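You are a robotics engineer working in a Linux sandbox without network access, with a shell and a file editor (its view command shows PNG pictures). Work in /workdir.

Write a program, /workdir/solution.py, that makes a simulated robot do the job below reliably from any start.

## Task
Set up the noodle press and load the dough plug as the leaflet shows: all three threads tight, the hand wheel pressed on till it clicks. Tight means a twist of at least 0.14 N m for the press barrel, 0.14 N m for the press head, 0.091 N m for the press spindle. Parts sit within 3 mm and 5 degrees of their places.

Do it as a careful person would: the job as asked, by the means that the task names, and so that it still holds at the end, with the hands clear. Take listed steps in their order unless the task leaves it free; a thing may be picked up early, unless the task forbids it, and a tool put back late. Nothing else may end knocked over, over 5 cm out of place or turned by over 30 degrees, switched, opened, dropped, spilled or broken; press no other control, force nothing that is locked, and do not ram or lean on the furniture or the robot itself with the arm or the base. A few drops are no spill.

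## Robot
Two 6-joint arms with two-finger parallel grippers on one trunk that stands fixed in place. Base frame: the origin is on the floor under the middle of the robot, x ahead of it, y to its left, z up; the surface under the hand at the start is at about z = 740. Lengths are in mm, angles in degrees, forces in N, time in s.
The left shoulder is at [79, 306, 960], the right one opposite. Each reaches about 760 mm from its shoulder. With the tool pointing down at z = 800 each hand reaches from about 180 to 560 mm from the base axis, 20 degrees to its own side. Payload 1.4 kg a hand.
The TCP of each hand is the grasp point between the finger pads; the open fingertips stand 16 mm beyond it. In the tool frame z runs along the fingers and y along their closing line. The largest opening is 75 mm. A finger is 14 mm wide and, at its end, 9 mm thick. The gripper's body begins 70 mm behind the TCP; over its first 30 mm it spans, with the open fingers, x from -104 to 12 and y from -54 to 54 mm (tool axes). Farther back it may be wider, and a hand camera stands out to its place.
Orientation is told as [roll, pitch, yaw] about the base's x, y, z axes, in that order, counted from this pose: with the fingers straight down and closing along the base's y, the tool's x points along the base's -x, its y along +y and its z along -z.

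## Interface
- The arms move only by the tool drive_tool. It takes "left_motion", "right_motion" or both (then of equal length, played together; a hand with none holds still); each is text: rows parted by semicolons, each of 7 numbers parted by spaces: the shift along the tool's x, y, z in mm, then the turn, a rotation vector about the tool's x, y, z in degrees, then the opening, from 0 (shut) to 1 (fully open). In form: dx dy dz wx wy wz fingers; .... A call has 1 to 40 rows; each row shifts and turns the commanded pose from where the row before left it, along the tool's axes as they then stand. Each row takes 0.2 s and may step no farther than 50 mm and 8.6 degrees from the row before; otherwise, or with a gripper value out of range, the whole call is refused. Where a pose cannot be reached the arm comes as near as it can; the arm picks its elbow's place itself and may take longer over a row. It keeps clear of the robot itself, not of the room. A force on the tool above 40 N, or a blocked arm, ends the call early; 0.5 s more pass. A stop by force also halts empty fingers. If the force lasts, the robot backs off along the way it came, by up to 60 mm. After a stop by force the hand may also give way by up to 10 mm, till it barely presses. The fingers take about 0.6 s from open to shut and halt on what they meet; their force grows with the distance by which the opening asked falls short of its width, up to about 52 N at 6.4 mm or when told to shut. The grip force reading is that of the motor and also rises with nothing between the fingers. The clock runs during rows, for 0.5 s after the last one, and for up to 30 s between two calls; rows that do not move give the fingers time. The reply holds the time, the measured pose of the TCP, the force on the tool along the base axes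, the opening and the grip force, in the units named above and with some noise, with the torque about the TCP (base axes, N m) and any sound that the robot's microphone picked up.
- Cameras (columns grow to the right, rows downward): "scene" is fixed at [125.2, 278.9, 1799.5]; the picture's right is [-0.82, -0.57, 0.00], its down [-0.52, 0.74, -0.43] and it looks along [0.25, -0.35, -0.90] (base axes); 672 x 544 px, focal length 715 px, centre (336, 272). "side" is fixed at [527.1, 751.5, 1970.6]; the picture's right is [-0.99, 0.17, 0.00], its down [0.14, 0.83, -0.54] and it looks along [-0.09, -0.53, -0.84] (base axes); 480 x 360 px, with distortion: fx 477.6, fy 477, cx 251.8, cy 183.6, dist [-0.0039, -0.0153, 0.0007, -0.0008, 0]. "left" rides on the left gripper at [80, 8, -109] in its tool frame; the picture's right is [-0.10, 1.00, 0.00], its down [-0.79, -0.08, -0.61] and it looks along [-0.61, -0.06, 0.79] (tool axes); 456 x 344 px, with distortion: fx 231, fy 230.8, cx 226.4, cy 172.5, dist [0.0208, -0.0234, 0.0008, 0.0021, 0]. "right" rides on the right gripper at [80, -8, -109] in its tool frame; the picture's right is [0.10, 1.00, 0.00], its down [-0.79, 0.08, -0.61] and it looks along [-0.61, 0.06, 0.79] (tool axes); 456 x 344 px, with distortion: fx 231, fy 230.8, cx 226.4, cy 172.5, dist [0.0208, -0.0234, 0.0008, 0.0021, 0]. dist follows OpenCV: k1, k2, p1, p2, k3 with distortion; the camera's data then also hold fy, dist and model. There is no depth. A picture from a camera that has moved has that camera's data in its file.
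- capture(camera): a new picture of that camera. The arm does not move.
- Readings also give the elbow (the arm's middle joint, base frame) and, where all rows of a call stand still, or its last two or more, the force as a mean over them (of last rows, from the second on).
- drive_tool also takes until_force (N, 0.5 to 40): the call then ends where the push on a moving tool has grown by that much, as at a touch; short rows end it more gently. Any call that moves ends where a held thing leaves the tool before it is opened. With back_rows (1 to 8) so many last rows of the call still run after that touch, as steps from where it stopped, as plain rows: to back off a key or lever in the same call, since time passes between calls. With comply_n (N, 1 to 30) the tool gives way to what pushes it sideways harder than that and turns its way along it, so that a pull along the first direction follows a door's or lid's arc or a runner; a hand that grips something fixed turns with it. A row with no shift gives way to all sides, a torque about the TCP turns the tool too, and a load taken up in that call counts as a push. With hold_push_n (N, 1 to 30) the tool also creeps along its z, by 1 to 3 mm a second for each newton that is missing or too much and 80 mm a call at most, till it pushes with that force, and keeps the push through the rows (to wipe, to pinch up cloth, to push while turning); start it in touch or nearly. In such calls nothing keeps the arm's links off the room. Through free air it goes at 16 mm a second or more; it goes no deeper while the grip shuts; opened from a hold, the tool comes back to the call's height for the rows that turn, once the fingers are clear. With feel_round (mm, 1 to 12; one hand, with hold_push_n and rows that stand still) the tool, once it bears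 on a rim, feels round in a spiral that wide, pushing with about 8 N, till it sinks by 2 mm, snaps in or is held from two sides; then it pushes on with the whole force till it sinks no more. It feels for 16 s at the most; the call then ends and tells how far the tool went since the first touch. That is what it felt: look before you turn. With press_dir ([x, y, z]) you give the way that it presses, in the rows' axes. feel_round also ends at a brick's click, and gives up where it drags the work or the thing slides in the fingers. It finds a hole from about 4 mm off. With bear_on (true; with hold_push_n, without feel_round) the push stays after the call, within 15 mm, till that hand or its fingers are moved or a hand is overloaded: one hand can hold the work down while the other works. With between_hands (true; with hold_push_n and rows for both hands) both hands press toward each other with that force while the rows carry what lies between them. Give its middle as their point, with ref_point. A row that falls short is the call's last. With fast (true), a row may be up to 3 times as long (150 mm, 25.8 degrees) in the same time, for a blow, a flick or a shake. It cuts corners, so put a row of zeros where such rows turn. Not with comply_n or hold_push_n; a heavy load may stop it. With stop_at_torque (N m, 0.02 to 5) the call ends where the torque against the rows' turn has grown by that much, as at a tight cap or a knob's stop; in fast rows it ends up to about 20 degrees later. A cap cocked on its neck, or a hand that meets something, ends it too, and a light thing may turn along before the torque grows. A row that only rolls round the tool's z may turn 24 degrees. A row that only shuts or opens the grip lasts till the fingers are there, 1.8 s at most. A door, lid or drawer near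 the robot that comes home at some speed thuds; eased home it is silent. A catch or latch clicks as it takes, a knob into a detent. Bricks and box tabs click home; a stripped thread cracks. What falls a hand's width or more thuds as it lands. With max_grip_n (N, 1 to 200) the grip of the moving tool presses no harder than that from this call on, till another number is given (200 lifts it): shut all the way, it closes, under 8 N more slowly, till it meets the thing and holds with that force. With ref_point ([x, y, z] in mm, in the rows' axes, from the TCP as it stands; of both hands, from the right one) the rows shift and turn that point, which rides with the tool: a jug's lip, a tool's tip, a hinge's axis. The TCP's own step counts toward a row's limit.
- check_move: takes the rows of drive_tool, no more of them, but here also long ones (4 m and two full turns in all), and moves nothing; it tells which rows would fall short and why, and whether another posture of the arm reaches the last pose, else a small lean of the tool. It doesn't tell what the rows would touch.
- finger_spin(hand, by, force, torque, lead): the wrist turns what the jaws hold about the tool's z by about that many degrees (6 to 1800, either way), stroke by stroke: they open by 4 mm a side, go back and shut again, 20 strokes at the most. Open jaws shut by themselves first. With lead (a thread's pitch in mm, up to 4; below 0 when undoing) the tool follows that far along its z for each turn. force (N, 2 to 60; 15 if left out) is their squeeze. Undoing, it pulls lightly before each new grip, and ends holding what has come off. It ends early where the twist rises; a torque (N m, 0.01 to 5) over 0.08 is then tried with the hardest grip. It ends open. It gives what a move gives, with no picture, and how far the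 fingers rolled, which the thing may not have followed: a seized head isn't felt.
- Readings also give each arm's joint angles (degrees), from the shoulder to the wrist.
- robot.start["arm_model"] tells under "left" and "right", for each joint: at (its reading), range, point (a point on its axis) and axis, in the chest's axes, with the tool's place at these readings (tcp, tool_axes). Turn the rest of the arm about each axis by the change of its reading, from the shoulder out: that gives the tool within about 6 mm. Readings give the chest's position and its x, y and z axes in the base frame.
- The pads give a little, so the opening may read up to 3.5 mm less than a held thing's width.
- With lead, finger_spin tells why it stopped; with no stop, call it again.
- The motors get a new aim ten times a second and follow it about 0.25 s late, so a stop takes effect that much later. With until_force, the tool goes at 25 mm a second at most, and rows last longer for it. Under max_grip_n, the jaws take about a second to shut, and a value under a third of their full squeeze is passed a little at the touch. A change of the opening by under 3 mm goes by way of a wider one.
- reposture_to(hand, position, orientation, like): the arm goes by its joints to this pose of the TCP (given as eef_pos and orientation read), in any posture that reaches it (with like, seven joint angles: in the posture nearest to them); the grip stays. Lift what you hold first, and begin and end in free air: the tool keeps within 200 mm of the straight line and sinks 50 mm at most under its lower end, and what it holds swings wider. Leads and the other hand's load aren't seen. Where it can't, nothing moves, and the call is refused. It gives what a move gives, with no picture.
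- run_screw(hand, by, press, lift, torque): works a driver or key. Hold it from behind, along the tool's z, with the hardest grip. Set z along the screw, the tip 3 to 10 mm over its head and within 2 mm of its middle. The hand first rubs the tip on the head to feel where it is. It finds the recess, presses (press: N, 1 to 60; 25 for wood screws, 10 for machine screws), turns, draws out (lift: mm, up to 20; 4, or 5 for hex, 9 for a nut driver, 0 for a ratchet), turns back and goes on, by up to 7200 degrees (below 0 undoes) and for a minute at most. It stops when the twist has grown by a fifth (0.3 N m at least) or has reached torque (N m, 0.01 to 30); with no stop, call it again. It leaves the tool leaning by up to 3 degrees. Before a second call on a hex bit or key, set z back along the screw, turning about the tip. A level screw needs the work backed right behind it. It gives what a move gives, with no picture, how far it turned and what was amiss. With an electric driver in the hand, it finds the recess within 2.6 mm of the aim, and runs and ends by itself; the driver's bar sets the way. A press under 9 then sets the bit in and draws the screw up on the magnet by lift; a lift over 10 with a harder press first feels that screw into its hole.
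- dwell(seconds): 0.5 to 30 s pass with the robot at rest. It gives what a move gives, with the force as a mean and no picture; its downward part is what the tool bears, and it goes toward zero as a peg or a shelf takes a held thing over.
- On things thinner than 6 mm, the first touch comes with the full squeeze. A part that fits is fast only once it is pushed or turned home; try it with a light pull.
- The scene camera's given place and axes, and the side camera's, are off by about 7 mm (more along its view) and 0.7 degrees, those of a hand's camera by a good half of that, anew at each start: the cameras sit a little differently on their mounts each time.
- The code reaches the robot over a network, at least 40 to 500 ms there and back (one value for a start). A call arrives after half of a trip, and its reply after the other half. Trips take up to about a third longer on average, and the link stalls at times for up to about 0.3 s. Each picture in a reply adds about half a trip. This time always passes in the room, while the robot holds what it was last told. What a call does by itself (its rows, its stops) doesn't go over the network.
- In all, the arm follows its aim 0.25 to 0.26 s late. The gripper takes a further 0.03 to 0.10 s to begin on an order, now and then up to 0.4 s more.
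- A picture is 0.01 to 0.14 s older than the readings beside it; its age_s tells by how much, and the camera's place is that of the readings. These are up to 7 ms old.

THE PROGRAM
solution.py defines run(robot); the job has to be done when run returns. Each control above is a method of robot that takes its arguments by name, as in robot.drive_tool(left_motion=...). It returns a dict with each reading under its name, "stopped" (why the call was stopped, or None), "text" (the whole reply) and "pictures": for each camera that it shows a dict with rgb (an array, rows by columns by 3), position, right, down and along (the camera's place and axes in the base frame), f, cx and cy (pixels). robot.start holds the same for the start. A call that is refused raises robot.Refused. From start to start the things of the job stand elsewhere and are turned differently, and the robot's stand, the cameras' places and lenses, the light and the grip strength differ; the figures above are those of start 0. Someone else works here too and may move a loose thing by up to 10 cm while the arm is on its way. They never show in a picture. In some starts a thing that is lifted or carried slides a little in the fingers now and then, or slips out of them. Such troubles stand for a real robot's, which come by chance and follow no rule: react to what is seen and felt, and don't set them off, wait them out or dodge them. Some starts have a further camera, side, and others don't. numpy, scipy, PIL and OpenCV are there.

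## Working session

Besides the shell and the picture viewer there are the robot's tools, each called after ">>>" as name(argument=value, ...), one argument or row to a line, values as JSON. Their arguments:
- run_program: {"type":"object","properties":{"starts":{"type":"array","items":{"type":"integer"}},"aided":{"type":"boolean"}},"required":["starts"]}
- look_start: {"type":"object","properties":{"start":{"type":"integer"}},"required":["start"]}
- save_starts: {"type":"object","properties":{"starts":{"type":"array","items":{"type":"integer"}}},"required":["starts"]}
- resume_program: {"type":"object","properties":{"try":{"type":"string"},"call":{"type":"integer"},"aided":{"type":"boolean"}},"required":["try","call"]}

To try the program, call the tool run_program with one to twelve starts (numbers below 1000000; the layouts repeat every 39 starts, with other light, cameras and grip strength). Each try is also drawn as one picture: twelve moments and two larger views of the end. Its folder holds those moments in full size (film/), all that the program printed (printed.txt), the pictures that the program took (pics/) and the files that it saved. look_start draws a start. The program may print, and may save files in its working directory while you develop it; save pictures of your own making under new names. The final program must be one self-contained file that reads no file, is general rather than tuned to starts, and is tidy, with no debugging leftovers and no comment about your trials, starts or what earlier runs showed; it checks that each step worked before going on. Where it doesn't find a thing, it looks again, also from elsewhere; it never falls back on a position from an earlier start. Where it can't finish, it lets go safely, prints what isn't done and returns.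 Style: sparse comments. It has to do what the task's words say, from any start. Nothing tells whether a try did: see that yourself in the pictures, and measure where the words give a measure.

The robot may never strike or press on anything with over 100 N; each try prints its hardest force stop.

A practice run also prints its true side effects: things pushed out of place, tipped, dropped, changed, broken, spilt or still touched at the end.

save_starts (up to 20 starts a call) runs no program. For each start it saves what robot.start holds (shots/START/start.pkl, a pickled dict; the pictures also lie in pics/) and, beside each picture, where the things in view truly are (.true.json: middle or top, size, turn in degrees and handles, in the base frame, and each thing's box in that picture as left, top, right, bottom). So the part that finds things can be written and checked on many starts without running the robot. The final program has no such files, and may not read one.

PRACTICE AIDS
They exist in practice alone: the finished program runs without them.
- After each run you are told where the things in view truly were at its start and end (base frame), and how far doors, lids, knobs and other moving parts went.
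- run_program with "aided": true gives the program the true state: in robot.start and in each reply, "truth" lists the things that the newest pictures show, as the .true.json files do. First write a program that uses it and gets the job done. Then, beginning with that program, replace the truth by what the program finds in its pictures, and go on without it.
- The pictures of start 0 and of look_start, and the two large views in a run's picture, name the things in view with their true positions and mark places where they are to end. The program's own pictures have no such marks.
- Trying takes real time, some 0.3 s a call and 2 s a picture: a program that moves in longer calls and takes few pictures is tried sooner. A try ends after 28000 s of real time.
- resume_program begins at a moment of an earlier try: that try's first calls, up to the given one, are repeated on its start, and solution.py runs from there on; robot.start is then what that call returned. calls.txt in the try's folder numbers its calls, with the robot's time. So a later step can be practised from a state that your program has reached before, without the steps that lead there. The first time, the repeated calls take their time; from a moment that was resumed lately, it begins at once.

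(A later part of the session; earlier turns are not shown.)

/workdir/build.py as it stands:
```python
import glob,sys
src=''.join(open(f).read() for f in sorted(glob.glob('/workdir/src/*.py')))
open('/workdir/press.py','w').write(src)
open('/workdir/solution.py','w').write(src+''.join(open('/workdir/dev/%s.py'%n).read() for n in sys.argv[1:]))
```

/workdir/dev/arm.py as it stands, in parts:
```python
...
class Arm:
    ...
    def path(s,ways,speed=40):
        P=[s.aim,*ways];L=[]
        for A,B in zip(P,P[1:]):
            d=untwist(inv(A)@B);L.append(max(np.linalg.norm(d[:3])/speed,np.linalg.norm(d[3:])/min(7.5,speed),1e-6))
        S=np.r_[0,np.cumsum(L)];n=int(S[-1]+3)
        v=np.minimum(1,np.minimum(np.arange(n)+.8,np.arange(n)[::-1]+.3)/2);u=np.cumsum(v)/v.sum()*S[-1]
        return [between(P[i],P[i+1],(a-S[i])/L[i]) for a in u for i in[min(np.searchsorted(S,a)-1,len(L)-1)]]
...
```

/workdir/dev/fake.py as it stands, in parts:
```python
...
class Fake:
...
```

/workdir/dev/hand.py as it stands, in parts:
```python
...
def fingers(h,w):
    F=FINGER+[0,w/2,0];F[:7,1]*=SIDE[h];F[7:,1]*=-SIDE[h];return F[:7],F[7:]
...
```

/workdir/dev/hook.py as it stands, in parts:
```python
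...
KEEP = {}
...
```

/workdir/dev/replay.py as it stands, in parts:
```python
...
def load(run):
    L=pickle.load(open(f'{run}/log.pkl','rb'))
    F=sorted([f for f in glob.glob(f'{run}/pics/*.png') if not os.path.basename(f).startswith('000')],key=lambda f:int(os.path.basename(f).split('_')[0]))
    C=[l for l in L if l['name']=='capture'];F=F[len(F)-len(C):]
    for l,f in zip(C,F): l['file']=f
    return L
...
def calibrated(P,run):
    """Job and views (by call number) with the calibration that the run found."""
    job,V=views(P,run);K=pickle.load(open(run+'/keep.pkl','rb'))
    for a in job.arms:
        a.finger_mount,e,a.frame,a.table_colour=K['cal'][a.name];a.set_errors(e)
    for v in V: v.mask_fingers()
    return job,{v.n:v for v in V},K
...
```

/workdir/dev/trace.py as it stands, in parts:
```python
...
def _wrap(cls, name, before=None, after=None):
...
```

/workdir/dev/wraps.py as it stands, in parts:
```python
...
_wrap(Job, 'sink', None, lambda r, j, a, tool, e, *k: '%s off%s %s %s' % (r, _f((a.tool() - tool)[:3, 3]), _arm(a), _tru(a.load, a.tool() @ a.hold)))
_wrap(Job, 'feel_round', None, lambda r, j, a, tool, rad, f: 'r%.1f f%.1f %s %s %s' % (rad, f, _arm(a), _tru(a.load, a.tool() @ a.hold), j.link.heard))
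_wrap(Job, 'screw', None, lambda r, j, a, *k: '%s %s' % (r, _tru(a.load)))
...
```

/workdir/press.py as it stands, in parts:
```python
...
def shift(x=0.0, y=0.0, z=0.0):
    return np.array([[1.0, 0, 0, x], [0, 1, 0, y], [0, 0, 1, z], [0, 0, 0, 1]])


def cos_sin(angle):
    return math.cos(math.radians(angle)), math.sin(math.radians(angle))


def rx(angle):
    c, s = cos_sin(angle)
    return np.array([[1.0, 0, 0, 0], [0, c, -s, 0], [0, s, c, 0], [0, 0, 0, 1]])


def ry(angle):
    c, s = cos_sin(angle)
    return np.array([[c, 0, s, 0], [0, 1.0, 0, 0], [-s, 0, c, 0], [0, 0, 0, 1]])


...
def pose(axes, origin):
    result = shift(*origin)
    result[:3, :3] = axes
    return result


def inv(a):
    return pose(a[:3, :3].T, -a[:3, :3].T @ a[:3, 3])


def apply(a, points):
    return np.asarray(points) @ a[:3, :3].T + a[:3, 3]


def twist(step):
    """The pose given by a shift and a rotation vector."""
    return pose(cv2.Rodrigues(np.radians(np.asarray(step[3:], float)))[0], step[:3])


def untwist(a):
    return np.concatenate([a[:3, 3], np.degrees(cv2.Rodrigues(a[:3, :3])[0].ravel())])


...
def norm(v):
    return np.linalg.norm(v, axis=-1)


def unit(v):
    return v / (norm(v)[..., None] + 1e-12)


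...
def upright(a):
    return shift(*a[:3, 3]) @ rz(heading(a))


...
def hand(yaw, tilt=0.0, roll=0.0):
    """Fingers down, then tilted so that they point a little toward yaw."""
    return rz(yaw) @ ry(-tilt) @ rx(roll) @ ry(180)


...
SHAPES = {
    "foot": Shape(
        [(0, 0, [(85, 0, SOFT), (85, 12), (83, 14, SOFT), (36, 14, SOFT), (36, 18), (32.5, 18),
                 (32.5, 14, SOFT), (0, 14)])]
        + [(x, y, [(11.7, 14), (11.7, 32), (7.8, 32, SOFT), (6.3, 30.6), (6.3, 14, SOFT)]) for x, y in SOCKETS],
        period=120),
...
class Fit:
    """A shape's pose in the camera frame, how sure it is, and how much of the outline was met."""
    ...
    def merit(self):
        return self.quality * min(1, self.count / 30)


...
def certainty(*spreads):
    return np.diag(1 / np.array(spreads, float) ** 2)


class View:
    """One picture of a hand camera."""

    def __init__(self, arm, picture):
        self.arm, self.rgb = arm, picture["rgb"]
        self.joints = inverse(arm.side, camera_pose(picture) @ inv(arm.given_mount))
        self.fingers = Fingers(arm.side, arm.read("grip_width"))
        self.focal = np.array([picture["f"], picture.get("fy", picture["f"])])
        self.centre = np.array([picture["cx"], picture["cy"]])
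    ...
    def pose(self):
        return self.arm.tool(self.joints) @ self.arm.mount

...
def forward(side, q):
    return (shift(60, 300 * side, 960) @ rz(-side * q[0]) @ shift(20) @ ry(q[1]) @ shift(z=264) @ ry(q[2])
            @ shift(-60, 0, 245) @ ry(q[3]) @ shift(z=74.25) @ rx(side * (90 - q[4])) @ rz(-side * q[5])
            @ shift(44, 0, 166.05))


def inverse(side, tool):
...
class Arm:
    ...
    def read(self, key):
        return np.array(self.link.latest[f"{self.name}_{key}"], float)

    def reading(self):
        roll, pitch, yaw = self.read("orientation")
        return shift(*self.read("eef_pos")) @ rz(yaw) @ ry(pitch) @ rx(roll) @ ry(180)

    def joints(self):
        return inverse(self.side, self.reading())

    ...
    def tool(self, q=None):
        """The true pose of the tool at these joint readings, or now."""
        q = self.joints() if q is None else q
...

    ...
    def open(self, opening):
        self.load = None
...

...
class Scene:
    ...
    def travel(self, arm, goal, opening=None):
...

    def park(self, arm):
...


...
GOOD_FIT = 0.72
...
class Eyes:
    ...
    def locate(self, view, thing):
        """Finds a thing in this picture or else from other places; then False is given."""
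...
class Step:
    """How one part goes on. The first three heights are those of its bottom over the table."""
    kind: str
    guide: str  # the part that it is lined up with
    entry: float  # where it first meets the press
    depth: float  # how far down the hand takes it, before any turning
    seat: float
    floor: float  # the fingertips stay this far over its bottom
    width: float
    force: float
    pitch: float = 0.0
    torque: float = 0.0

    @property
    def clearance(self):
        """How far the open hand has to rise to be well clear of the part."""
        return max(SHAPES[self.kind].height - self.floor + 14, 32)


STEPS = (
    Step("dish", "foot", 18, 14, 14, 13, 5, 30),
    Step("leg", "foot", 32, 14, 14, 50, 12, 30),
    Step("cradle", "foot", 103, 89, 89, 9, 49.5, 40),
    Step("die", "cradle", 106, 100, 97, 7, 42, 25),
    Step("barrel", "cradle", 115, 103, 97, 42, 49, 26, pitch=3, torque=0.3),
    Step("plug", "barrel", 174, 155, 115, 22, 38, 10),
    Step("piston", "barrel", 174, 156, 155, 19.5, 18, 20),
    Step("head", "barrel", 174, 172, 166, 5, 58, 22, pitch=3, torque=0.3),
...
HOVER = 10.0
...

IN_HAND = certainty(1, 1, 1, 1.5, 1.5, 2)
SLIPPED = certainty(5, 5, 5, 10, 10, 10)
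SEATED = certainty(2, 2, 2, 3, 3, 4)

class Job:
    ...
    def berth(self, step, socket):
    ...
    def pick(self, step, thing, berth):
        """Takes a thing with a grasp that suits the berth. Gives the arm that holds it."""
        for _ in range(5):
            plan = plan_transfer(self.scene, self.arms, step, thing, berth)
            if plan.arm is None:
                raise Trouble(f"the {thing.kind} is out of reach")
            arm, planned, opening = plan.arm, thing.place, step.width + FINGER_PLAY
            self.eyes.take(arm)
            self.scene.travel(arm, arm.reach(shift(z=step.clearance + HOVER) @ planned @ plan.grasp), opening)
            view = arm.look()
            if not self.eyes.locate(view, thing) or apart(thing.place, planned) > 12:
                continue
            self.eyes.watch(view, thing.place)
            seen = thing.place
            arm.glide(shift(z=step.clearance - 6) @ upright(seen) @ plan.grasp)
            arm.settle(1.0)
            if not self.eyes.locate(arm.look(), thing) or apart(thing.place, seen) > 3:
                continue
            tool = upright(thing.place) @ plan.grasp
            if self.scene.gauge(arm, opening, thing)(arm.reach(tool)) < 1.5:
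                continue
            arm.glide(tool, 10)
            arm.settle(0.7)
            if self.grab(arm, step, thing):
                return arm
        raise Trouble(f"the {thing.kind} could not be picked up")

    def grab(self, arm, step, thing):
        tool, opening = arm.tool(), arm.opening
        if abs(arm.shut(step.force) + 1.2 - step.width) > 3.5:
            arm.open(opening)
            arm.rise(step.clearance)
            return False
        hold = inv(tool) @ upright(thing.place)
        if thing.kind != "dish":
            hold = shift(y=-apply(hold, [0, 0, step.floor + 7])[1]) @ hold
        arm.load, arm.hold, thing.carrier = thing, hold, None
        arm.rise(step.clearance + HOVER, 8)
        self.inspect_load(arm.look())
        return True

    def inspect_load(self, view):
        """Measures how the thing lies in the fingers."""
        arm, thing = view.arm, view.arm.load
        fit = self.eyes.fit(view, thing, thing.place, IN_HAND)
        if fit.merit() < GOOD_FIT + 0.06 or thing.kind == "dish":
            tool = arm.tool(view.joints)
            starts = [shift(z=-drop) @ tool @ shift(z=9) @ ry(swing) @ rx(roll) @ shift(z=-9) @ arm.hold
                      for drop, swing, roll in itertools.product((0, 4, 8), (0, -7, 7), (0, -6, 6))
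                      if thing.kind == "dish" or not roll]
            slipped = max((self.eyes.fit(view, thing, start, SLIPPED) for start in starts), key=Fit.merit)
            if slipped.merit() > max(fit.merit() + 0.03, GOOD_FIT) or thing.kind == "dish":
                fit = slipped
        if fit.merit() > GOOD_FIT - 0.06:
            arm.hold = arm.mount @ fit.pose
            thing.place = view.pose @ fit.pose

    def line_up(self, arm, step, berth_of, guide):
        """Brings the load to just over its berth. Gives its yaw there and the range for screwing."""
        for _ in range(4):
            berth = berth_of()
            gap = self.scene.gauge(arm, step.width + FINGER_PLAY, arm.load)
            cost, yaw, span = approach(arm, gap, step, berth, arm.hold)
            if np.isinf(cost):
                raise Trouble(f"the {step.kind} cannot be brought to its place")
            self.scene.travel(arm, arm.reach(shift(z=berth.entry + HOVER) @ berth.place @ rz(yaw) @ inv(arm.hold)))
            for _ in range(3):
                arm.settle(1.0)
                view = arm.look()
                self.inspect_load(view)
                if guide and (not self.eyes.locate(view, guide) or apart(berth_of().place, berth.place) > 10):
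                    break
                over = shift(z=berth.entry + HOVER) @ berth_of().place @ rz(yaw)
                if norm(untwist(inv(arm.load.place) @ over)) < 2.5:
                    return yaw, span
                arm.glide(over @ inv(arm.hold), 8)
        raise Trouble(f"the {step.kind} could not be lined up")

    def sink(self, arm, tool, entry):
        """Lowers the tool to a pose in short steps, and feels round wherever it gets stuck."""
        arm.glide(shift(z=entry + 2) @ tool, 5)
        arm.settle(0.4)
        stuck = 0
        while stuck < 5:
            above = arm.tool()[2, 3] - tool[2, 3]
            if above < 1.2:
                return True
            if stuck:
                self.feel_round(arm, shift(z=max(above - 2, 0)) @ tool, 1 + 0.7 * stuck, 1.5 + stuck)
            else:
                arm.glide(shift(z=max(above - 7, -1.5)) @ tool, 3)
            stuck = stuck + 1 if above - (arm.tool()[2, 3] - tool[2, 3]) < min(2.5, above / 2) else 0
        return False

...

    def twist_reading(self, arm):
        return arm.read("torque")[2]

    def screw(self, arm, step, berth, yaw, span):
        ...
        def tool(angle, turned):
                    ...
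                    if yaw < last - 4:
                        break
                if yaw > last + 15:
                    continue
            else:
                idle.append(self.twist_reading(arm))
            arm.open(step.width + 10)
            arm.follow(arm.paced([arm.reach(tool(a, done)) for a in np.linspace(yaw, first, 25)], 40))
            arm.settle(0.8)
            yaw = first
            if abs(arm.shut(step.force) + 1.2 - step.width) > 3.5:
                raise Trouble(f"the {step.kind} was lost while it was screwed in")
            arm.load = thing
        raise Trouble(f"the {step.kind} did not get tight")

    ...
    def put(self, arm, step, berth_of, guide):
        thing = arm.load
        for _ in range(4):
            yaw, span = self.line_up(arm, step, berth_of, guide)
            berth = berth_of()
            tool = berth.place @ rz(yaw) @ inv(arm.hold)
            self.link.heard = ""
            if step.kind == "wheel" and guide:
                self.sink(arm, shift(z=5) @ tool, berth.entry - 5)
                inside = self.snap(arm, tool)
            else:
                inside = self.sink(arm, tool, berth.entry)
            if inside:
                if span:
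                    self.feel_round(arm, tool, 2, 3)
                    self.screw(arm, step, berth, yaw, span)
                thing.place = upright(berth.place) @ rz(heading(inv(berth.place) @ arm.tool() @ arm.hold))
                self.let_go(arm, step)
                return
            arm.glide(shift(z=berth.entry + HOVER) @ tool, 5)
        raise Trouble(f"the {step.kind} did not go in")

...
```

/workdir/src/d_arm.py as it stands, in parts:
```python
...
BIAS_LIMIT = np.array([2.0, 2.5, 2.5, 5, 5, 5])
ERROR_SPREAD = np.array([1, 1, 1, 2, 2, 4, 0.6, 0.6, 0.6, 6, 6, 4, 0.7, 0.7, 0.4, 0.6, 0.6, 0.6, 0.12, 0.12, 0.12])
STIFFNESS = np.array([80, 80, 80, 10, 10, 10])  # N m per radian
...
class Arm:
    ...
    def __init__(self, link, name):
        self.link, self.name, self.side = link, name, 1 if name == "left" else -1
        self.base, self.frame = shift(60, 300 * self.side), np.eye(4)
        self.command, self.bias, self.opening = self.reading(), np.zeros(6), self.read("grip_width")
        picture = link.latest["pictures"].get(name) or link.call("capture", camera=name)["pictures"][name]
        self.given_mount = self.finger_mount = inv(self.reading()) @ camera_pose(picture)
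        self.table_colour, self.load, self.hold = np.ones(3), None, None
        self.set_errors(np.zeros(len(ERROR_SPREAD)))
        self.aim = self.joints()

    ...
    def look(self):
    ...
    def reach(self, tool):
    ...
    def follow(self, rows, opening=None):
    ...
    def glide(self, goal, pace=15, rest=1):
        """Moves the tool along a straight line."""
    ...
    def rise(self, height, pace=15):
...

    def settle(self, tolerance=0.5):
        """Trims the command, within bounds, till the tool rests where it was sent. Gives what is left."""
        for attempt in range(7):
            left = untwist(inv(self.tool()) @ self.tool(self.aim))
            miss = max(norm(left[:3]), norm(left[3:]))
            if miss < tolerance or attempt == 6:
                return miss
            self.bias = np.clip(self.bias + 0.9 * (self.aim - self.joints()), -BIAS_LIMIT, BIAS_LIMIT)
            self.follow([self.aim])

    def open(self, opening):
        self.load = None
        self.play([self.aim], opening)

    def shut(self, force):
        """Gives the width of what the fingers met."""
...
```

```bash
cd /workdir; cat > tmp/t.py <<'EOF'
import sys;sys.path[:0]=['/workdir','/workdir/dev']
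import press as P,numpy as np,replay
np.set_printoptions(suppress=True,precision=2,linewidth=200,floatmode='fixed')
run=sys.argv[1];job,V,K=replay.calibrated(P,run);L=replay.load(run)
a=[a for a in job.arms if a.name==sys.argv[2]][0];cmd=a.command.copy();job.link.latest=L[0]['r'];cmd=a.reading()
R=[tuple(map(int,x.split('-'))) for x in sys.argv[3:]]
for n,l in enumerate(L):
    if l['name']!='drive_tool' or a.name+'_motion' not in l['k']: continue
    rows=[np.array(r.split(),float) for r in l['k'][a.name+'_motion'].split(';')]
    for r in rows: cmd=cmd@P.twist(r[:6])
    job.link.latest=l['r']
    if any(x<=n<=y for x,y in R):
        qc=P.inverse(a.side,cmd);print(n,l['r']['t'],len(rows),'cmd',qc[:4],'is',a.joints()[:4],'read',a.read('joint angles')[[0,1,3,4]],'z %.1f %.1f'%(a.tool(qc)[2,3],a.tool()[2,3]),a.read('contact_force'))
    if l['r']['stopped']: cmd=a.reading()
EOF
python tmp/t.py runs/024_start3 left 314-333 111-119
```

```text
111 208.3 8 cmd [21.17 42.22 84.65 44.44] is [21.06 42.11 84.13 44.92] read [21.10 42.10 84.20 44.90] z 811.4 814.2 [ 0.90 -0.50  0.90]
112 209.1 1 cmd [21.25 41.99 85.33 44.03] is [21.18 42.06 84.99 44.33] read [21.20 42.10 85.00 44.30] z 810.3 811.1 [-0.90 -0.40  1.00]
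113 209.9 1 cmd [21.24 41.81 85.23 44.16] is [21.15 42.02 84.94 44.43] read [21.10 42.00 84.90 44.40] z 812.0 811.6 [ 1.10 -0.40 -0.20]
114 210.7 1 cmd [21.24 41.66 85.17 44.21] is [21.20 42.05 84.81 44.62] read [21.20 42.00 84.80 44.60] z 813.2 811.9 [-1.20  0.20 -0.50]
115 211.5 1 cmd [21.20 41.49 85.24 44.07] is [21.18 41.93 85.31 43.95] read [21.20 41.90 85.30 44.00] z 814.2 810.7 [-2.10  1.10  0.00]
116 212.3 1 cmd [21.19 41.42 84.85 44.55] is [21.25 41.83 85.09 44.27] read [21.30 41.80 85.10 44.30] z 816.2 812.3 [-0.30  0.80 -1.00]
117 213.1 1 cmd [21.10 41.45 84.66 44.73] is [21.11 41.78 84.73 44.58] read [21.10 41.80 84.80 44.50] z 816.8 814.1 [ 7.50 -2.20 -1.40]
118 214.5 1 cmd [21.10 41.45 84.66 44.73] is [20.98 41.47 84.74 44.84] read [21.00 41.50 84.70 44.90] z 816.8 816.4 [ 2.10 -1.20  0.20]
119 215.5 2 cmd [21.10 41.45 84.66 44.73] is [21.08 41.51 84.74 44.80] read [21.10 41.50 84.70 44.90] z 816.8 816.1 [-1.10 -1.00 -0.20]
314 517.9 13 cmd [37.38 69.28 35.44 76.06] is [37.35 69.21 34.43 76.73] read [37.30 69.10 34.70 76.60] z 805.0 809.7 [-2.90  1.90  0.30]
316 521.1 5 cmd [37.35 69.74 38.48 72.56] is [37.41 69.90 37.34 73.14] read [37.40 69.90 37.30 73.20] z 787.7 790.9 [0.20 0.20 0.10]
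317 521.9 1 cmd [37.31 69.59 39.51 72.04] is [37.31 70.11 38.03 72.73] read [37.30 70.00 38.20 72.60] z 784.8 786.4 [ 4.80 -4.40 -0.40]
318 522.6 1 cmd [37.35 69.25 39.92 71.88] is [37.27 70.04 38.25 72.69] read [37.30 70.00 38.20 72.70] z 785.9 786.2 [-1.00  0.80 -0.60]
319 523.4 1 cmd [37.43 68.98 40.12 71.77] is [37.36 70.01 37.59 73.16] read [37.30 70.20 37.20 73.40] z 787.3 789.2 [-2.00  1.90 -0.80]
320 524.2 1 cmd [37.43 68.73 40.92 71.23] is [37.39 69.40 39.90 71.69] read [37.40 69.40 39.90 71.70] z 785.9 784.6 [ 9.40 -7.30 -1.60]
321 525.0 1 cmd [37.39 69.04 39.65 72.01] is [37.34 69.94 36.73 73.55] read [37.30 69.80 36.90 73.40] z 788.7 793.2 [-3.60  3.60  0.80]
322 525.8 1 cmd [37.40 68.86 40.98 71.11] is [37.38 69.64 39.77 71.66] read [37.40 69.60 39.80 71.60] z 784.6 783.1 [ 4.70 -1.40 -0.40]
324 527.8 6 cmd [37.58 70.76 43.12 67.07] is [37.48 70.83 41.53 67.99] read [37.50 70.70 41.70 67.80] z 758.8 764.5 [-0.60 -0.10  1.20]
325 528.6 1 cmd [37.62 71.49 42.30 67.53] is [37.59 72.05 40.43 68.59] read [37.60 72.00 40.50 68.60] z 756.2 759.1 [ 7.70 -5.60 -0.50]
326 529.4 1 cmd [37.56 71.11 42.48 67.46] is [37.58 72.07 39.98 69.02] read [37.60 72.10 40.00 69.00] z 758.5 760.9 [ 2.10 -1.00 -0.20]
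327 530.2 1 cmd [37.52 70.73 43.05 66.99] is [37.48 71.25 42.23 67.41] read [37.50 71.20 42.30 67.40] z 759.2 758.2 [ 2.80 -2.00 -0.40]
328 531.2 1 cmd [37.56 71.08 41.60 67.99] is [37.54 71.29 40.43 68.63] read [37.50 71.20 40.60 68.50] z 762.3 765.3 [ 8.00 -5.10 -1.00]
329 532.0 1 cmd [37.55 71.39 41.78 67.87] is [37.55 71.57 40.17 68.89] read [37.50 71.60 40.20 68.80] z 759.1 764.2 [-0.50  0.20  1.20]
330 532.8 1 cmd [37.53 71.45 42.19 67.53] is [37.54 71.65 40.45 68.44] read [37.60 71.70 40.30 68.50] z 756.9 762.2 [-0.70  0.10  1.70]
331 534.4 1 cmd [37.53 71.45 42.19 67.53] is [37.43 72.06 41.00 68.15] read [37.40 71.90 41.20 68.00] z 756.9 756.7 [-9.60  6.70 -0.20]
332 535.4 2 cmd [37.53 71.45 42.19 67.53] is [37.47 71.96 41.13 68.03] read [37.50 71.90 41.20 68.00] z 756.9 756.9 [-0.90  1.40 -0.80]
333 538.0 10 cmd [37.45 69.49 36.52 75.17] is [37.47 71.08 34.52 75.93] read [37.50 71.00 34.60 75.90] z 798.8 793.9 [-1.00  2.00 -2.00]
```

```bash
cd /workdir; cat > dev/exp1.py <<'EOF'

def _run(robot):
    job = Job(robot); sc = job.scene; a = job.arms[1]; sc.park(job.arms[0]); out = KEEP['out'] = []
    def note(tag, k): out.append((tag, k, a.aim + a.bias, a.aim.copy(), a.joints(), a.read('contact_force')))
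    poses = [shift(420, 40, 880) @ hand(-30), shift(330, 60, 880) @ hand(-40), shift(330, -30, 985) @ hand(-50, 25), shift(420, 330, 880) @ hand(5)]
    rng = np.random.default_rng(0)
    for k, T in enumerate(poses):
        def arrive():
            a.bias = np.zeros(6)
            sc.travel(a, a.reach(shift(*rng.uniform(-25, 25, 2), 20) @ T)); a.glide(T, 10)
        arrive(); note('arrive', k)
        for i in range(3): a.follow([a.aim]); note('still', k)
        a.follow([a.aim], 30); note('fingers', k); a.follow([a.aim], 75); note('fingers', k)
        for rep in range(2):
            arrive(); note('arrive', k)
            for i in range(5):
                b0, q = a.bias, a.aim; b1 = b0 + 0.6 * (q - a.joints())
                a.follow([q + (b1 - b0) * s for s in (.25, .5, .75, 1, 1)]); a.aim, a.bias = q, b1; note('slow', k)
        for amp in (1.0, 0.6):
          for rep in range(2):
            arrive(); note('arrive', k)
            for i in range(3):
                q = a.aim
                if i: a.bias = a.bias + (q - a.joints())
                a.follow([q + amp * s * np.array([.5, .8, -1, 1, 1, 1]) for s in (1, -1, .8, -.65, .5, -.35, .2, -.1, 0, 0)]); note('dither%.1f' % amp, k)
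EOF
python build.py hook exp1
```

```text
(no output)
```

>>> run_program(
  starts=[3],
)

```text
start 3: the program ran to its end; ended at 3 s after 1 calls; force stops 0; side effects: none; picture: runs/025_start3/film.png
truly, at the start (base frame, mm): press foot middle [300.0, -40.0, 756.0], turned 88.0 degrees; noodle dish middle [294.0, 192.0, 754.0], turned 100.0 degrees; press leg middle [470.0, 243.0, 790.0], turned -99.0 degrees; press leg middle [462.0, 194.0, 790.0], turned -99.0 degrees; press leg middle [454.0, 145.0, 790.0], turned -99.0 degrees; press cradle middle [295.0, 343.0, 748.0], turned 20.0 degrees; noodle die middle [448.0, 25.0, 749.0], turned 106.0 degrees; dough plug middle [381.0, -448.0, 760.0], turned -166.0 degrees; piston middle [356.0, -297.0, 755.0], turned -99.0 degrees; press barrel middle [473.0, -350.0, 778.0], turned -48.0 degrees; press head middle [452.0, -129.0, 757.0], turned 126.0 degrees; press spindle middle [351.0, 97.0, 767.0], turned 127.0 degrees; hand wheel middle [324.0, -179.0, 753.0], turned 81.0 degrees; pin rack middle [458.0, 169.0, 753.0], turned -99.0 degrees; dough saucer middle [264.0, -430.0, 747.0], turned -90.0 degrees; leaflet middle [616.0, -20.0, 873.0], turned -90.0 degrees
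truly, at the end (base frame, mm): press foot middle [300.0, -40.0, 756.0], turned 88.0 degrees; noodle dish middle [294.0, 192.0, 754.0], turned 100.0 degrees; press leg middle [470.0, 243.0, 790.0], turned -99.0 degrees; press leg middle [462.0, 194.0, 790.0], turned -99.0 degrees; press leg middle [454.0, 145.0, 790.0], turned -99.0 degrees; press cradle middle [295.0, 343.0, 748.0], turned 20.0 degrees; noodle die middle [448.0, 25.0, 749.0], turned 106.0 degrees; dough plug middle [381.0, -448.0, 760.0], turned -166.0 degrees; piston middle [356.0, -297.0, 755.0], turned -99.0 degrees; press barrel middle [473.0, -350.0, 778.0], turned -48.0 degrees; press head middle [452.0, -129.0, 757.0], turned 126.0 degrees; press spindle middle [351.0, 97.0, 767.0], turned 127.0 degrees; hand wheel middle [324.0, -179.0, 753.0], turned 81.0 degrees; dough saucer middle [264.0, -430.0, 747.0], turned -90.0 degrees; pin rack middle [458.0, 169.0, 753.0], turned -99.0 degrees; leaflet middle [616.0, -20.0, 873.0], turned -90.0 degrees
Traceback (most recent call last):
  File "solution.py", line 1388, in run
    try: _run(L)
         ~~~~^^^
  File "solution.py", line 1404, in _run
    arrive(); note('arrive', k)
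    ~~~~~~^^
  File "solution.py", line 1403, in arrive
    sc.travel(a, a.reach(shift(*rng.uniform(-25, 25, 2), 20) @ T)); a.glide(T, 10)
                 ~~~~~~~^^^^^^^^^^^^^^^^^^^^^^^^^^^^^^^^^^^^^^^^^
  File "solution.py", line 595, in reach
    raise Trouble("a move is out of reach")
<run_path>.Trouble: a move is out of reach

cpu 0 calls 2
```

```bash
cd /workdir; sed -i 's/shift(420, 40, 880) @ hand(-30)/shift(420, 40, 870) @ hand(-30, 10)/; s/shift(330, -30, 985) @ hand(-50, 25)/shift(300, -20, 975) @ hand(-50, 28)/; s/uniform(-25, 25, 2)/uniform(-15, 15, 2)/' dev/exp1.py; python build.py hook exp1; python - <<'EOF'
import sys;sys.path[:0]=['/workdir','/workdir/dev']
import os;os.chdir('/workdir/tmp')
import solution as S,fake,numpy as np
S.run(fake.Fake(S,3));print([o[3].round() for o in S.KEEP['out'] if o[0]=='fingers'][::2])
EOF
```

```text
cpu 3 calls 166
[array([36., 42., 71., 57., 91.,  6.]), array([41., 32., 86., 62., 90.,  1.]), array([53., 12., 94., 46., 92.,  3.]), array([-5., 32., 86., 62., 90.,  0.])]
```

>>> run_program(
  starts=[3],
  aided=true,
)

```text
start 3: the program ran to its end; ended at 317 s after 165 calls; force stops 0; side effects: none; picture: runs/026_start3/film.png
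truly, at the start (base frame, mm): press foot middle [300.0, -40.0, 756.0], turned 88.0 degrees; noodle dish middle [294.0, 192.0, 754.0], turned 100.0 degrees; press leg middle [470.0, 243.0, 790.0], turned -99.0 degrees; press leg middle [462.0, 194.0, 790.0], turned -99.0 degrees; press leg middle [454.0, 145.0, 790.0], turned -99.0 degrees; press cradle middle [295.0, 343.0, 748.0], turned 20.0 degrees; noodle die middle [448.0, 25.0, 749.0], turned 106.0 degrees; dough plug middle [381.0, -448.0, 760.0], turned -166.0 degrees; piston middle [356.0, -297.0, 755.0], turned -99.0 degrees; press barrel middle [473.0, -350.0, 778.0], turned -48.0 degrees; press head middle [452.0, -129.0, 757.0], turned 126.0 degrees; press spindle middle [351.0, 97.0, 767.0], turned 127.0 degrees; hand wheel middle [324.0, -179.0, 753.0], turned 81.0 degrees; pin rack middle [458.0, 169.0, 753.0], turned -99.0 degrees; dough saucer middle [264.0, -430.0, 747.0], turned -90.0 degrees; leaflet middle [616.0, -20.0, 873.0], turned -90.0 degrees
truly, at the end (base frame, mm): press foot middle [300.0, -40.0, 756.0], turned 88.0 degrees; noodle dish middle [294.0, 192.0, 754.0], turned 100.0 degrees; press leg middle [470.0, 243.0, 790.0], turned -99.0 degrees; press leg middle [462.0, 194.0, 790.0], turned -99.0 degrees; press leg middle [454.0, 145.0, 790.0], turned -99.0 degrees; press cradle middle [295.0, 343.0, 748.0], turned 20.0 degrees; noodle die middle [448.0, 25.0, 749.0], turned 106.0 degrees; dough plug middle [381.0, -448.0, 760.0], turned -166.0 degrees; piston middle [356.0, -297.0, 755.0], turned -99.0 degrees; press barrel middle [473.0, -350.0, 778.0], turned -48.0 degrees; press head middle [452.0, -129.0, 757.0], turned 126.0 degrees; press spindle middle [351.0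, 97.0, 767.0], turned 127.0 degrees; hand wheel middle [324.0, -179.0, 753.0], turned 81.0 degrees; pin rack middle [458.0, 169.0, 753.0], turned -99.0 degrees; thumb nut middle [439.0, 510.0, 748.0], turned -90.0 degrees; pot cap middle [334.0, 505.0, 745.0], turned -90.0 degrees
cpu 3 calls 166
```

```bash
cd /workdir; cat > tmp/t4.py <<'EOF'
import sys,pickle;sys.path[:0]=['/workdir','/workdir/dev']
import press as P,numpy as np
np.set_printoptions(suppress=True,precision=2,linewidth=200,floatmode='fixed',sign=' ')
K=pickle.load(open(sys.argv[1]+'/keep.pkl','rb'))
for tag,k,cmd,aim,q,F in K['out']:
    if k in eval(sys.argv[2]): print(k,'%-9s'%tag,'lag',cmd-q,'err',(P.forward(1,q)-P.forward(1,aim))[:3,3].round(1))
EOF
python tmp/t4.py runs/026_start3 "(0,2)"
```

```text
0 arrive    lag [-0.10 -0.73  0.67 -0.52 -0.00 -0.31] err [-0.60 -0.80 -2.50]
0 still     lag [-0.09 -0.71  0.64 -0.51  0.00 -0.30] err [-0.60 -0.70 -2.50]
0 still     lag [-0.09 -0.71  0.64 -0.51  0.00 -0.30] err [-0.60 -0.70 -2.50]
0 still     lag [-0.09 -0.71  0.64 -0.51  0.00 -0.30] err [-0.60 -0.70 -2.50]
0 fingers   lag [-0.08 -0.50  0.38 -0.37 -0.02 -0.38] err [-0.80 -0.40 -2.00]
0 fingers   lag [-0.02 -0.28  0.13 -0.14 -0.02 -0.22] err [-0.40 -0.00 -1.50]
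0 arrive    lag [-0.02  0.54 -0.07 -0.06 -0.11 -0.31] err [ 0.20 -0.20  3.70]
0 slow      lag [-0.14  0.63 -0.47  0.29 -0.20 -0.20] err [-0.50 -0.30  0.40]
0 slow      lag [ 0.02  0.19  0.02 -0.10 -0.01 -0.09] err [ 0.30  0.50 -1.00]
0 slow      lag [ 0.02 -0.09  0.28 -0.25  0.08  0.00] err [ 0.20 -0.10 -1.30]
0 slow      lag [ 0.06 -0.35  0.37 -0.35  0.18  0.10] err [-0.10  0.30 -2.00]
0 slow      lag [-0.00 -0.33 -0.13  0.29 -0.08  0.10] err [ 0.30  0.20 -2.90]
0 arrive    lag [ 0.11  0.26 -0.12 -0.02  0.02  0.21] err [ 0.40  1.00  1.40]
0 slow      lag [ 0.19  0.44 -0.45  0.20  0.03  0.35] err [ 0.20  1.20  0.50]
0 slow      lag [ 0.10  0.67 -0.77  0.57  0.11  0.43] err [-0.10 -0.40  0.50]
0 slow      lag [ 0.07  0.24 -0.12  0.14  0.02  0.02] err [ 0.40 -0.80 -0.20]
0 slow      lag [ 0.04  0.06  0.13  0.01 -0.02 -0.19] err [ 0.40 -0.80 -0.30]
0 slow      lag [ 0.06 -0.03  0.03  0.05  0.03  0.04] err [-0.10  0.10 -1.20]
0 arrive    lag [ 0.21 -0.02  0.44 -0.30  0.05  0.41] err [ 1.80  1.00  1.80]
0 dither1.0 lag [-0.03 -0.13  0.20 -0.15 -0.02 -0.13] err [-0.00 -0.30 -0.10]
0 dither1.0 lag [ 0.09 -0.27  0.09  0.13  0.12  0.19] err [ 0.80  0.40 -1.50]
0 dither1.0 lag [ 0.04 -0.02 -0.07  0.14  0.08  0.04] err [-0.40 -0.10  1.20]
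0 arrive    lag [-0.02  0.42 -0.08  0.07 -0.07 -0.10] err [ 0.50 -0.30  2.80]
0 dither1.0 lag [-0.05 -0.22  0.18 -0.16 -0.08  0.05] err [-0.10 -0.00 -0.80]
0 dither1.0 lag [-0.01 -0.20  0.25 -0.31  0.01 -0.01] err [-0.20  0.20  0.40]
0 dither1.0 lag [ 0.10 -0.43  0.86 -0.57  0.11  0.10] err [ 1.70 -0.40  1.00]
0 arrive    lag [-0.03 -0.64  0.39 -0.03  0.13  0.07] err [ 0.40 -0.90 -3.00]
0 dither0.6 lag [-0.06 -0.16  0.09  0.08 -0.10  0.04] err [ 0.40 -0.40 -0.80]
0 dither0.6 lag [-0.02 -0.48  0.21 -0.11 -0.07  0.07] err [-0.40  0.60 -1.80]
0 dither0.6 lag [ 0.04 -0.49  0.46 -0.33 -0.07  0.14] err [ 0.60  0.30  1.00]
0 arrive    lag [-0.20 -0.59  0.34 -0.14 -0.01 -0.21] err [-0.80 -1.50 -2.90]
0 dither0.6 lag [-0.01 -0.22  0.58 -0.26 -0.12 -0.00] err [ 1.40 -0.60  0.90]
0 dither0.6 lag [ 0.09 -0.33  0.06  0.01  0.02  0.08] err [-1.10  1.30 -3.10]
0 dither0.6 lag [ 0.09 -0.26  0.74 -0.42  0.07 -0.01] err [ 1.30 -1.10  3.50]
2 arrive    lag [ 0.25 -0.69  0.83 -0.29  0.38  0.13] err [ 2.10 -1.60 -0.30]
2 still     lag [ 0.25 -0.69  0.83 -0.29  0.38  0.13] err [ 2.10 -1.60 -0.30]
2 still     lag [ 0.25 -0.69  0.83 -0.29  0.38  0.13] err [ 2.10 -1.60 -0.30]
2 still     lag [ 0.25 -0.69  0.81 -0.27  0.38  0.13] err [ 2.10 -1.60 -0.40]
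2 fingers   lag [ 0.33 -0.74  0.85 -0.36  0.47  0.11] err [ 2.20 -1.30 -0.60]
2 fingers   lag [ 0.33 -0.78  0.85 -0.41  0.43  0.02] err [ 2.10 -1.10 -1.00]
2 arrive    lag [ 0.34 -1.03  1.02 -0.54  0.44  0.02] err [ 2.30 -1.30 -1.80]
2 slow      lag [ 0.19 -1.13  0.92 -0.39  0.22 -0.10] err [ 0.60 -1.00 -1.80]
2 slow      lag [ 0.11 -1.04  0.78 -0.21  0.15 -0.21] err [ 0.00 -0.80 -0.70]
2 slow      lag [ 0.08 -1.13  0.82 -0.14  0.10 -0.29] err [ 0.10 -0.80 -0.60]
2 slow      lag [ 0.08 -1.02  0.76 -0.07  0.07 -0.34] err [ 0.10 -0.30  0.20]
2 slow      lag [ 0.19 -0.95  0.66 -0.06  0.23 -0.03] err [ 0.20  0.50  0.00]
2 arrive    lag [-0.04 -0.51  0.95 -0.42 -0.22 -0.21] err [ 1.60 -1.90  1.40]
2 slow      lag [-0.05 -0.70  1.25 -0.52 -0.34 -0.32] err [ 1.30 -1.40  0.90]
2 slow      lag [ 0.18 -0.81  0.75 -0.16  0.25 -0.05] err [ 0.20  0.00 -2.80]
2 slow      lag [ 0.31 -1.04  0.76 -0.18  0.61  0.15] err [ 0.10  0.00 -2.70]
2 slow      lag [ 0.18 -1.15  0.86 -0.31  0.37  0.17] err [-0.20 -0.10 -1.40]
2 slow      lag [ 0.23 -1.05  0.76 -0.27  0.44  0.23] err [-0.10  0.30 -0.40]
2 arrive    lag [-0.02 -0.91  0.87 -0.43  0.01 -0.03] err [ 1.10 -1.90 -1.70]
2 dither1.0 lag [ 0.11 -0.78  1.05 -0.63  0.17  0.09] err [ 1.50 -1.50 -0.10]
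2 dither1.0 lag [-0.01 -0.61  0.74 -0.38 -0.05 -0.10] err [-0.50  0.00 -0.30]
2 dither1.0 lag [ 0.04 -0.74  0.84 -0.41 -0.03  0.12] err [ 0.50  0.00 -0.40]
2 arrive    lag [ 0.17 -0.38  1.02 -0.50  0.22  0.24] err [ 2.00 -1.50  2.60]
2 dither1.0 lag [ 0.18 -0.65  0.97 -0.47  0.30 -0.02] err [ 1.70 -1.70  0.50]
2 dither1.0 lag [ 0.20 -0.71  0.79 -0.30  0.40  0.17] err [-0.10  0.00 -1.20]
2 dither1.0 lag [ 0.05 -0.65  0.73 -0.39  0.08 -0.04] err [-0.60  0.30 -0.10]
2 arrive    lag [ 0.34 -1.14  1.44 -0.84  0.39  0.11] err [ 2.80 -1.60 -0.60]
2 dither0.6 lag [ 0.09 -0.91  1.07 -0.53  0.00  0.16] err [ 2.10 -1.70 -0.70]
2 dither0.6 lag [ 0.08 -0.72  1.16 -0.77  0.20 -0.02] err [-1.00  0.00  1.40]
2 dither0.6 lag [ 0.13 -0.74  0.89 -0.44  0.27  0.11] err [ 0.30  0.00 -1.30]
2 arrive    lag [ 0.02 -1.02  1.24 -0.57  0.13  0.01] err [ 1.70 -2.70 -0.60]
2 dither0.6 lag [-0.01 -0.59  0.58 -0.27 -0.05  0.08] err [ 1.00 -1.20 -1.00]
2 dither0.6 lag [ 0.03 -0.76  0.93 -0.40  0.17  0.11] err [ 0.30 -1.00  0.60]
2 dither0.6 lag [ 0.01 -0.74  0.97 -0.45 -0.09  0.01] err [ 0.40  0.30  0.30]
```

```bash
cd /workdir; for d in runs/021* runs/023* runs/024* runs/026*; do echo $d $(stat -c %y $d/solution.py | cut -c12-19) $(stat -c %y $d/log.pkl | cut -c12-19) $(tail -1 $d/calls.txt | cut -c1-60); done; python tmp/t4.py runs/026_start3 "(1,3)" | cut -c1-12,50-
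```

```text
runs/021_start0 13:02:15 13:02:45 16 22.5 s capture
runs/021_start12 13:01:52 13:02:03 2 6.2 s drive_tool
runs/021_start15 13:01:52 13:02:25 16 22.4 s capture
runs/021_start19 13:02:17 13:02:46 16 21.6 s capture
runs/021_start2 13:02:17 13:02:27 2 5.7 s drive_tool
runs/021_start21 13:01:52 13:02:25 16 22.6 s capture
runs/021_start25 13:02:39 13:03:05 16 21.4 s capture
runs/021_start28 13:02:39 13:02:46 2 6.4 s drive_tool
runs/021_start31 13:02:15 13:02:49 16 25.9 s capture
runs/021_start36 13:01:51 13:02:26 16 26.1 s capture
runs/021_start5 13:02:39 13:02:46 2 6.6 s drive_tool
runs/021_start8 13:02:38 13:03:05 16 23.8 s capture
runs/023_start114 13:09:24 13:11:19 128 97.5 s check_move
runs/023_start17 13:09:02 13:11:09 128 105.8 s check_move
runs/023_start25 13:09:02 13:09:27 16 19.0 s capture
runs/023_start26 13:09:03 13:11:05 128 100.9 s check_move
runs/023_start70 13:09:23 13:11:27 128 118.7 s check_move
runs/023_start86 13:09:00 13:10:23 49 68.6 s capture
runs/024_start3 13:44:52 13:57:37 358 578.9 s drive_tool
runs/026_start3 14:02:47 14:07:02 165 316.6 s drive_tool
1 arrive    .03] err [ 0.80 -0.60 -1.80]
1 still     .03] err [ 0.80 -0.60 -1.80]
1 still     .03] err [ 0.80 -0.60 -1.80]
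1 still     .03] err [ 0.80 -0.60 -1.80]
1 fingers   .01] err [ 0.70 -0.60 -1.20]
1 fingers   .04] err [ 0.60 -1.00 -1.30]
1 arrive    .19] err [ 1.30  0.60 -1.90]
1 slow      .15] err [ 0.40 -0.10 -1.90]
1 slow      .21] err [ 1.10  0.20  1.20]
1 slow      .30] err [-0.00 -0.10  0.80]
1 slow      .36] err [-0.00 -0.20  0.80]
1 slow      .37] err [-0.30 -0.10  0.60]
1 arrive    .11] err [ 0.70 -1.70  2.00]
1 slow      .22] err [ 0.30 -1.70  1.20]
1 slow      .12] err [-0.60  0.80 -1.70]
1 slow      .12] err [-0.20 -0.10 -1.30]
1 slow      .12] err [-0.30  0.30 -1.20]
1 slow      .12] err [-0.20  0.20 -1.00]
1 arrive    .08] err [ 1.10 -3.00  2.70]
1 dither1.0 .02] err [ 1.10 -1.20  0.10]
1 dither1.0 .09] err [ 0.20  0.40 -0.50]
1 dither1.0 .01] err [-0.40 -0.60  0.80]
1 arrive    .19] err [ 2.10 -0.90  2.00]
1 dither1.0 .06] err [ 1.00 -1.00  0.10]
1 dither1.0 .04] err [-0.60  0.20 -0.50]
1 dither1.0 .06] err [ 0.90 -0.20 -0.50]
1 arrive    .05] err [ 2.10 -1.80  1.30]
1 dither0.6 .02] err [ 1.20 -1.70 -0.20]
1 dither0.6 .08] err [-0.80  1.00 -1.30]
1 dither0.6 .08] err [ 1.10 -0.70  1.00]
1 arrive    .22] err [ 2.10 -1.00  1.60]
1 dither0.6 .12] err [ 0.90 -1.30 -1.20]
1 dither0.6 .11] err [-0.40 -0.20 -0.70]
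1 dither0.6 .07] err [ 0.10 -0.20  1.50]
3 arrive    .33] err [ 2.30 -1.60  3.20]
3 still     .33] err [ 2.20 -1.60  3.20]
3 still     .33] err [ 2.20 -1.60  3.10]
3 still     .33] err [ 2.20 -1.60  3.10]
3 fingers   .35] err [ 1.30 -1.80  1.40]
3 fingers   .34] err [ 1.60 -1.70  1.30]
3 arrive    .11] err [ 1.50 -0.70  3.70]
3 slow      .13] err [ 0.20 -0.80 -0.10]
3 slow      .22] err [ 0.40 -0.50 -0.20]
3 slow      .24] err [ 0.30 -0.80 -0.30]
3 slow      .20] err [ 0.20  0.40 -0.60]
3 slow      .23] err [ 0.20 -0.50 -0.50]
3 arrive    .10] err [ 1.60 -0.90  2.40]
3 slow      .19] err [ 0.70 -0.60  0.70]
3 slow      .26] err [ 0.70 -0.50  0.50]
3 slow      .26] err [-0.40 -0.10 -1.00]
3 slow      .30] err [-0.70 -0.20 -0.90]
3 slow      .33] err [-0.70 -0.20 -0.90]
3 arrive    .10] err [ 0.70 -1.00  0.60]
3 dither1.0 .24] err [ 2.00 -1.90 -0.80]
3 dither1.0 .28] err [-1.10  0.50  0.30]
3 dither1.0 .43] err [ 0.90 -0.70 -0.80]
3 arrive    .46] err [ 0.80 -2.30 -2.40]
3 dither1.0 .12] err [ 1.60 -1.70 -0.70]
3 dither1.0 .32] err [-0.50 -0.30 -0.30]
3 dither1.0 .40] err [-0.20  0.10  0.20]
3 arrive    .55] err [ 2.10 -2.90 -3.60]
3 dither0.6 .16] err [ 1.40 -1.70 -1.10]
3 dither0.6 .27] err [-0.70 -0.60 -1.10]
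3 dither0.6 .45] err [ 1.00  0.00  1.10]
3 arrive    .81] err [ 2.10 -3.40  1.40]
3 dither0.6 .38] err [ 1.40 -2.00 -1.00]
3 dither0.6 .40] err [ 0.20  0.40  0.70]
3 dither0.6 .30] err [-0.20  0.10 -0.80]
```

```bash
cd /workdir; python - <<'EOF'
def sub(p,a,b):
    s=open(p).read();assert s.count(a)==1,(p,a,s.count(a));open(p,'w').write(s.replace(a,b))
def between(p,a,z,b):
    s=open(p).read();i=s.index(a);j=s.index(z,i);open(p,'w').write(s[:i]+b+s[j:])
p='src/d_arm.py'
between(p,'    def settle(','    def open(','''    def settle(self, tolerance):
        """Shakes the joints free of their friction."""
        self.follow([self.aim + share * DITHER for share in (1, -1, 0.8, -0.65, 0.5, -0.35, 0.2, -0.1, 0, 0)])
        self.trim(tolerance)

    def trim(self, tolerance):
        """Corrects the command, within bounds, till the tool rests where it was sent."""
        for gain in (0.8, 0.6, 0.6, 0.5):
            if norm((self.tool() - self.tool(self.aim))[:3, 3] * [1, 1, 0.4]) < tolerance:
                break
            change = np.clip(self.bias + gain * (self.aim - self.joints()), -BIAS_LIMIT, BIAS_LIMIT) - self.bias
            self.bias = self.bias + change
            self.follow([self.aim - share * change for share in (0.75, 0.5, 0.25, 0, 0)])

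''')
sub(p,'ERROR_SPREAD =','DITHER = np.array([0.35, 0.7, -0.9, 0.8, 0.7, 0.8])\nERROR_SPREAD =')
sub(p,'self.table_colour, self.load, self.hold = np.ones(3), None, None','self.table_colour, self.load, self.hold, self.first_hold = np.ones(3), None, None, None')
p='src/c_vision.py'
sub(p,'''class View:''','''def hinged(information, joint):
    """Information about a pose, from that about a frame in which it stands at joint."""
    axes = joint[:3, :3]
    carried = np.block([[axes, np.radians(np.cross(joint[:3, 3], axes.T).T)], [0 * axes, axes]])
    return carried.T @ information @ carried


class View:''')
p='src/h_job.py'
between(p,'IN_HAND =','SEATED =','''PAD = shift(z=9)
GRIPPED = certainty(1.2, 0.4, 1.2, 0.5, 1.5, 0.7)
SLIPPED = certainty(4, 0.5, 5, 0.7, 9, 1)
PINCHED = certainty(4, 1.5, 4, 8, 8, 8)
''')
sub(p,'''            arm.settle(1.0)
            if not self.eyes.locate(arm.look()''','''            arm.settle(1.2)
            if not self.eyes.locate(arm.look()''')
sub(p,'arm.settle(0.7)','arm.trim(1.6)')
between(p,'    def grab(','    def line_up(','''    def grab(self, arm, step, thing):
        opening = arm.opening
        if abs(arm.shut(step.force) + 1.2 - step.width) > 3.5:
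            arm.open(opening)
            arm.rise(step.clearance)
            return False
        hold = inv(arm.tool()) @ upright(thing.place)
        hold = shift(y=-apply(hold, step.pinch(inv(hold)))[1]) @ hold
        arm.load, arm.hold, arm.first_hold, thing.carrier = thing, hold, hold, None
        arm.rise(step.clearance + HOVER, 8)
        self.inspect_load(arm.look())
        return True

    def inspect_load(self, view):
        """Measures how the thing lies in the fingers."""
        arm, thing = view.arm, view.arm.load
        tool, is_dish = arm.tool(view.joints), thing.kind == "dish"

        def fit_from(start, information):
            prior = hinged(information, inv(PAD) @ arm.first_hold)
            return self.eyes.fit(view, thing, tool @ arm.first_hold, prior, tool @ start)

        fit = fit_from(arm.hold, PINCHED if is_dish else GRIPPED)
        if fit.merit() < GOOD_FIT + 0.06:
            starts = [tool_drop @ PAD @ ry(swing) @ rx(roll) @ inv(PAD) @ arm.hold
                      for tool_drop in (inv(tool) @ shift(z=-drop) @ tool for drop in (0, 4, 8))
                      for swing in (0, -7, 7, -15, 15) for roll in ((0, -6, 6) if is_dish else (0,))]
            slipped = max((fit_from(start, PINCHED if is_dish else SLIPPED) for start in starts), key=Fit.merit)
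            if slipped.merit() > max(fit.merit() + 0.04, GOOD_FIT):
                fit, arm.first_hold = slipped, arm.mount @ slipped.pose
        if fit.merit() > GOOD_FIT - 0.06:
            arm.hold = arm.mount @ fit.pose
            thing.place = view.pose @ fit.pose

''')
sub(p,'''                arm.settle(1.0)
                view''','''                arm.settle(1.0)
                view''')
sub(p,'if norm(untwist(inv(arm.load.place) @ over)) < 2.5:','if norm(untwist(inv(over) @ arm.load.place) * [1, 1, 0.4, 1, 1, 1]) < 2.5:')
between(p,'    def sink(','    def twist_reading(','''    def sink(self, arm, tool, entry, slack):
        """Lowers the tool to a pose in short steps, and feels round more widely wherever it gets stuck."""
        arm.glide(shift(z=entry + 3) @ tool, 5)
        arm.trim(0.6)
        above, stuck = entry + 3, 0
        while stuck < 6:
            goal = max(above - (2 if stuck else 7), 0)
            self.feel_round(arm, shift(z=goal) @ tool, 1 + 0.7 * stuck, (1.5 + stuck) * (stuck > 0 or goal == 0))
            before, above = above, arm.tool()[2, 3] - tool[2, 3]
            if above < (slack if stuck else min(slack, 1.5)) and goal == 0 or stuck > 1 and above < slack:
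                return True
            stuck = stuck + 1 if before - above < 2.5 else 0
        return False

    def feel_round(self, arm, tool, radius, force):
        """Circles with the tool while it sinks to a pose and presses down."""
        count = int(8 + 3 * radius)
        drop, push = (tool - arm.tool(arm.aim))[2, 3], arm.push(force)
        rows = []
        for i, share in enumerate(np.linspace(0, 1, count + 1)[1:]):
            x, y = np.interp(share, [0, 0.25, 0.7, 0.9], [0.3, radius, radius, 0]) * np.array(cos_sin(65 * i))
            rows.append(arm.reach(shift(x, y, -drop * max(1 - 1.3 * share, 0)) @ tool) + push)
        arm.follow(rows)
        arm.aim = arm.aim - push

''')
sub(p,'self.sink(arm, shift(z=5) @ tool, berth.entry - 5)','self.sink(arm, shift(z=4) @ tool, berth.entry - 4, 2.5)')
sub(p,'inside = self.sink(arm, tool, berth.entry)','inside = self.sink(arm, tool, berth.entry, step.slack)')
sub(p,'arm.settle(0.8)','arm.trim(1.2)')
p='src/g_plan.py'
sub(p,'''    force: float
''','''    force: float
    slack: float = 2.5  # how far short of the depth it may stop
''')
sub(p,'''        return max(SHAPES[self.kind].height - self.floor + 14, 32)
''','''        return max(SHAPES[self.kind].height - self.floor + 14, 32)

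    def pinch(self, tool):
        """The point of the part that comes to lie midway between the fingers of this tool pose."""
        return np.r_[40.5 * unit(tool[:2, 3]), 20] if self.kind == "dish" else np.array([0, 0, self.floor + 7])
''')
sub(p,'Step("die", "cradle", 106, 100, 97, 7, 42, 25)','Step("die", "cradle", 106, 99.5, 97, 8, 42, 25, slack=3.5)')
sub(p,'Step("plug", "barrel", 174, 155, 115, 22, 38, 10)','Step("plug", "barrel", 174, 155, 115, 22, 38, 10, slack=8)')
sub(p,'Step("piston", "barrel", 174, 156, 155, 19.5, 18, 20)','Step("piston", "barrel", 174, 157, 155, 20.5, 18, 20, slack=5)')
p='dev/wraps.py'
sub(p,"_wrap(Job, 'feel_round', None, lambda r, j, a, tool, rad, f: 'r%.1f","_wrap(Job, 'feel_round', None, lambda r, j, a, tool, rad, f: None if rad == 1 and f < 5 else 'r%.1f")
EOF
cat > dev/ed.py <<'EOF'
def sub(p,a,b,n=1):
    s=open(p).read();assert s.count(a)==n,(p,a,s.count(a));open(p,'w').write(s.replace(a,b))
def between(p,a,z,b):
    s=open(p).read();i=s.index(a);j=s.index(z,i) if z else len(s);open(p,'w').write(s[:i]+b+s[j:])
EOF
python build.py hook trace wraps; python - <<'EOF'
import sys;sys.path[:0]=['/workdir','/workdir/dev']
import press as P,numpy as np
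J=P.shift(3,-2,30)@P.hand(20,30);I=P.certainty(1,2,3,4,5,6);t=np.array([.01,.02,-.03,.02,.01,.03])
u=P.untwist(J@P.twist(t)@P.inv(J));print(u@I@u,t@P.hinged(I,J)@t)
EOF
```

```text
0.0011590518772179599 0.0011590254681429467
```

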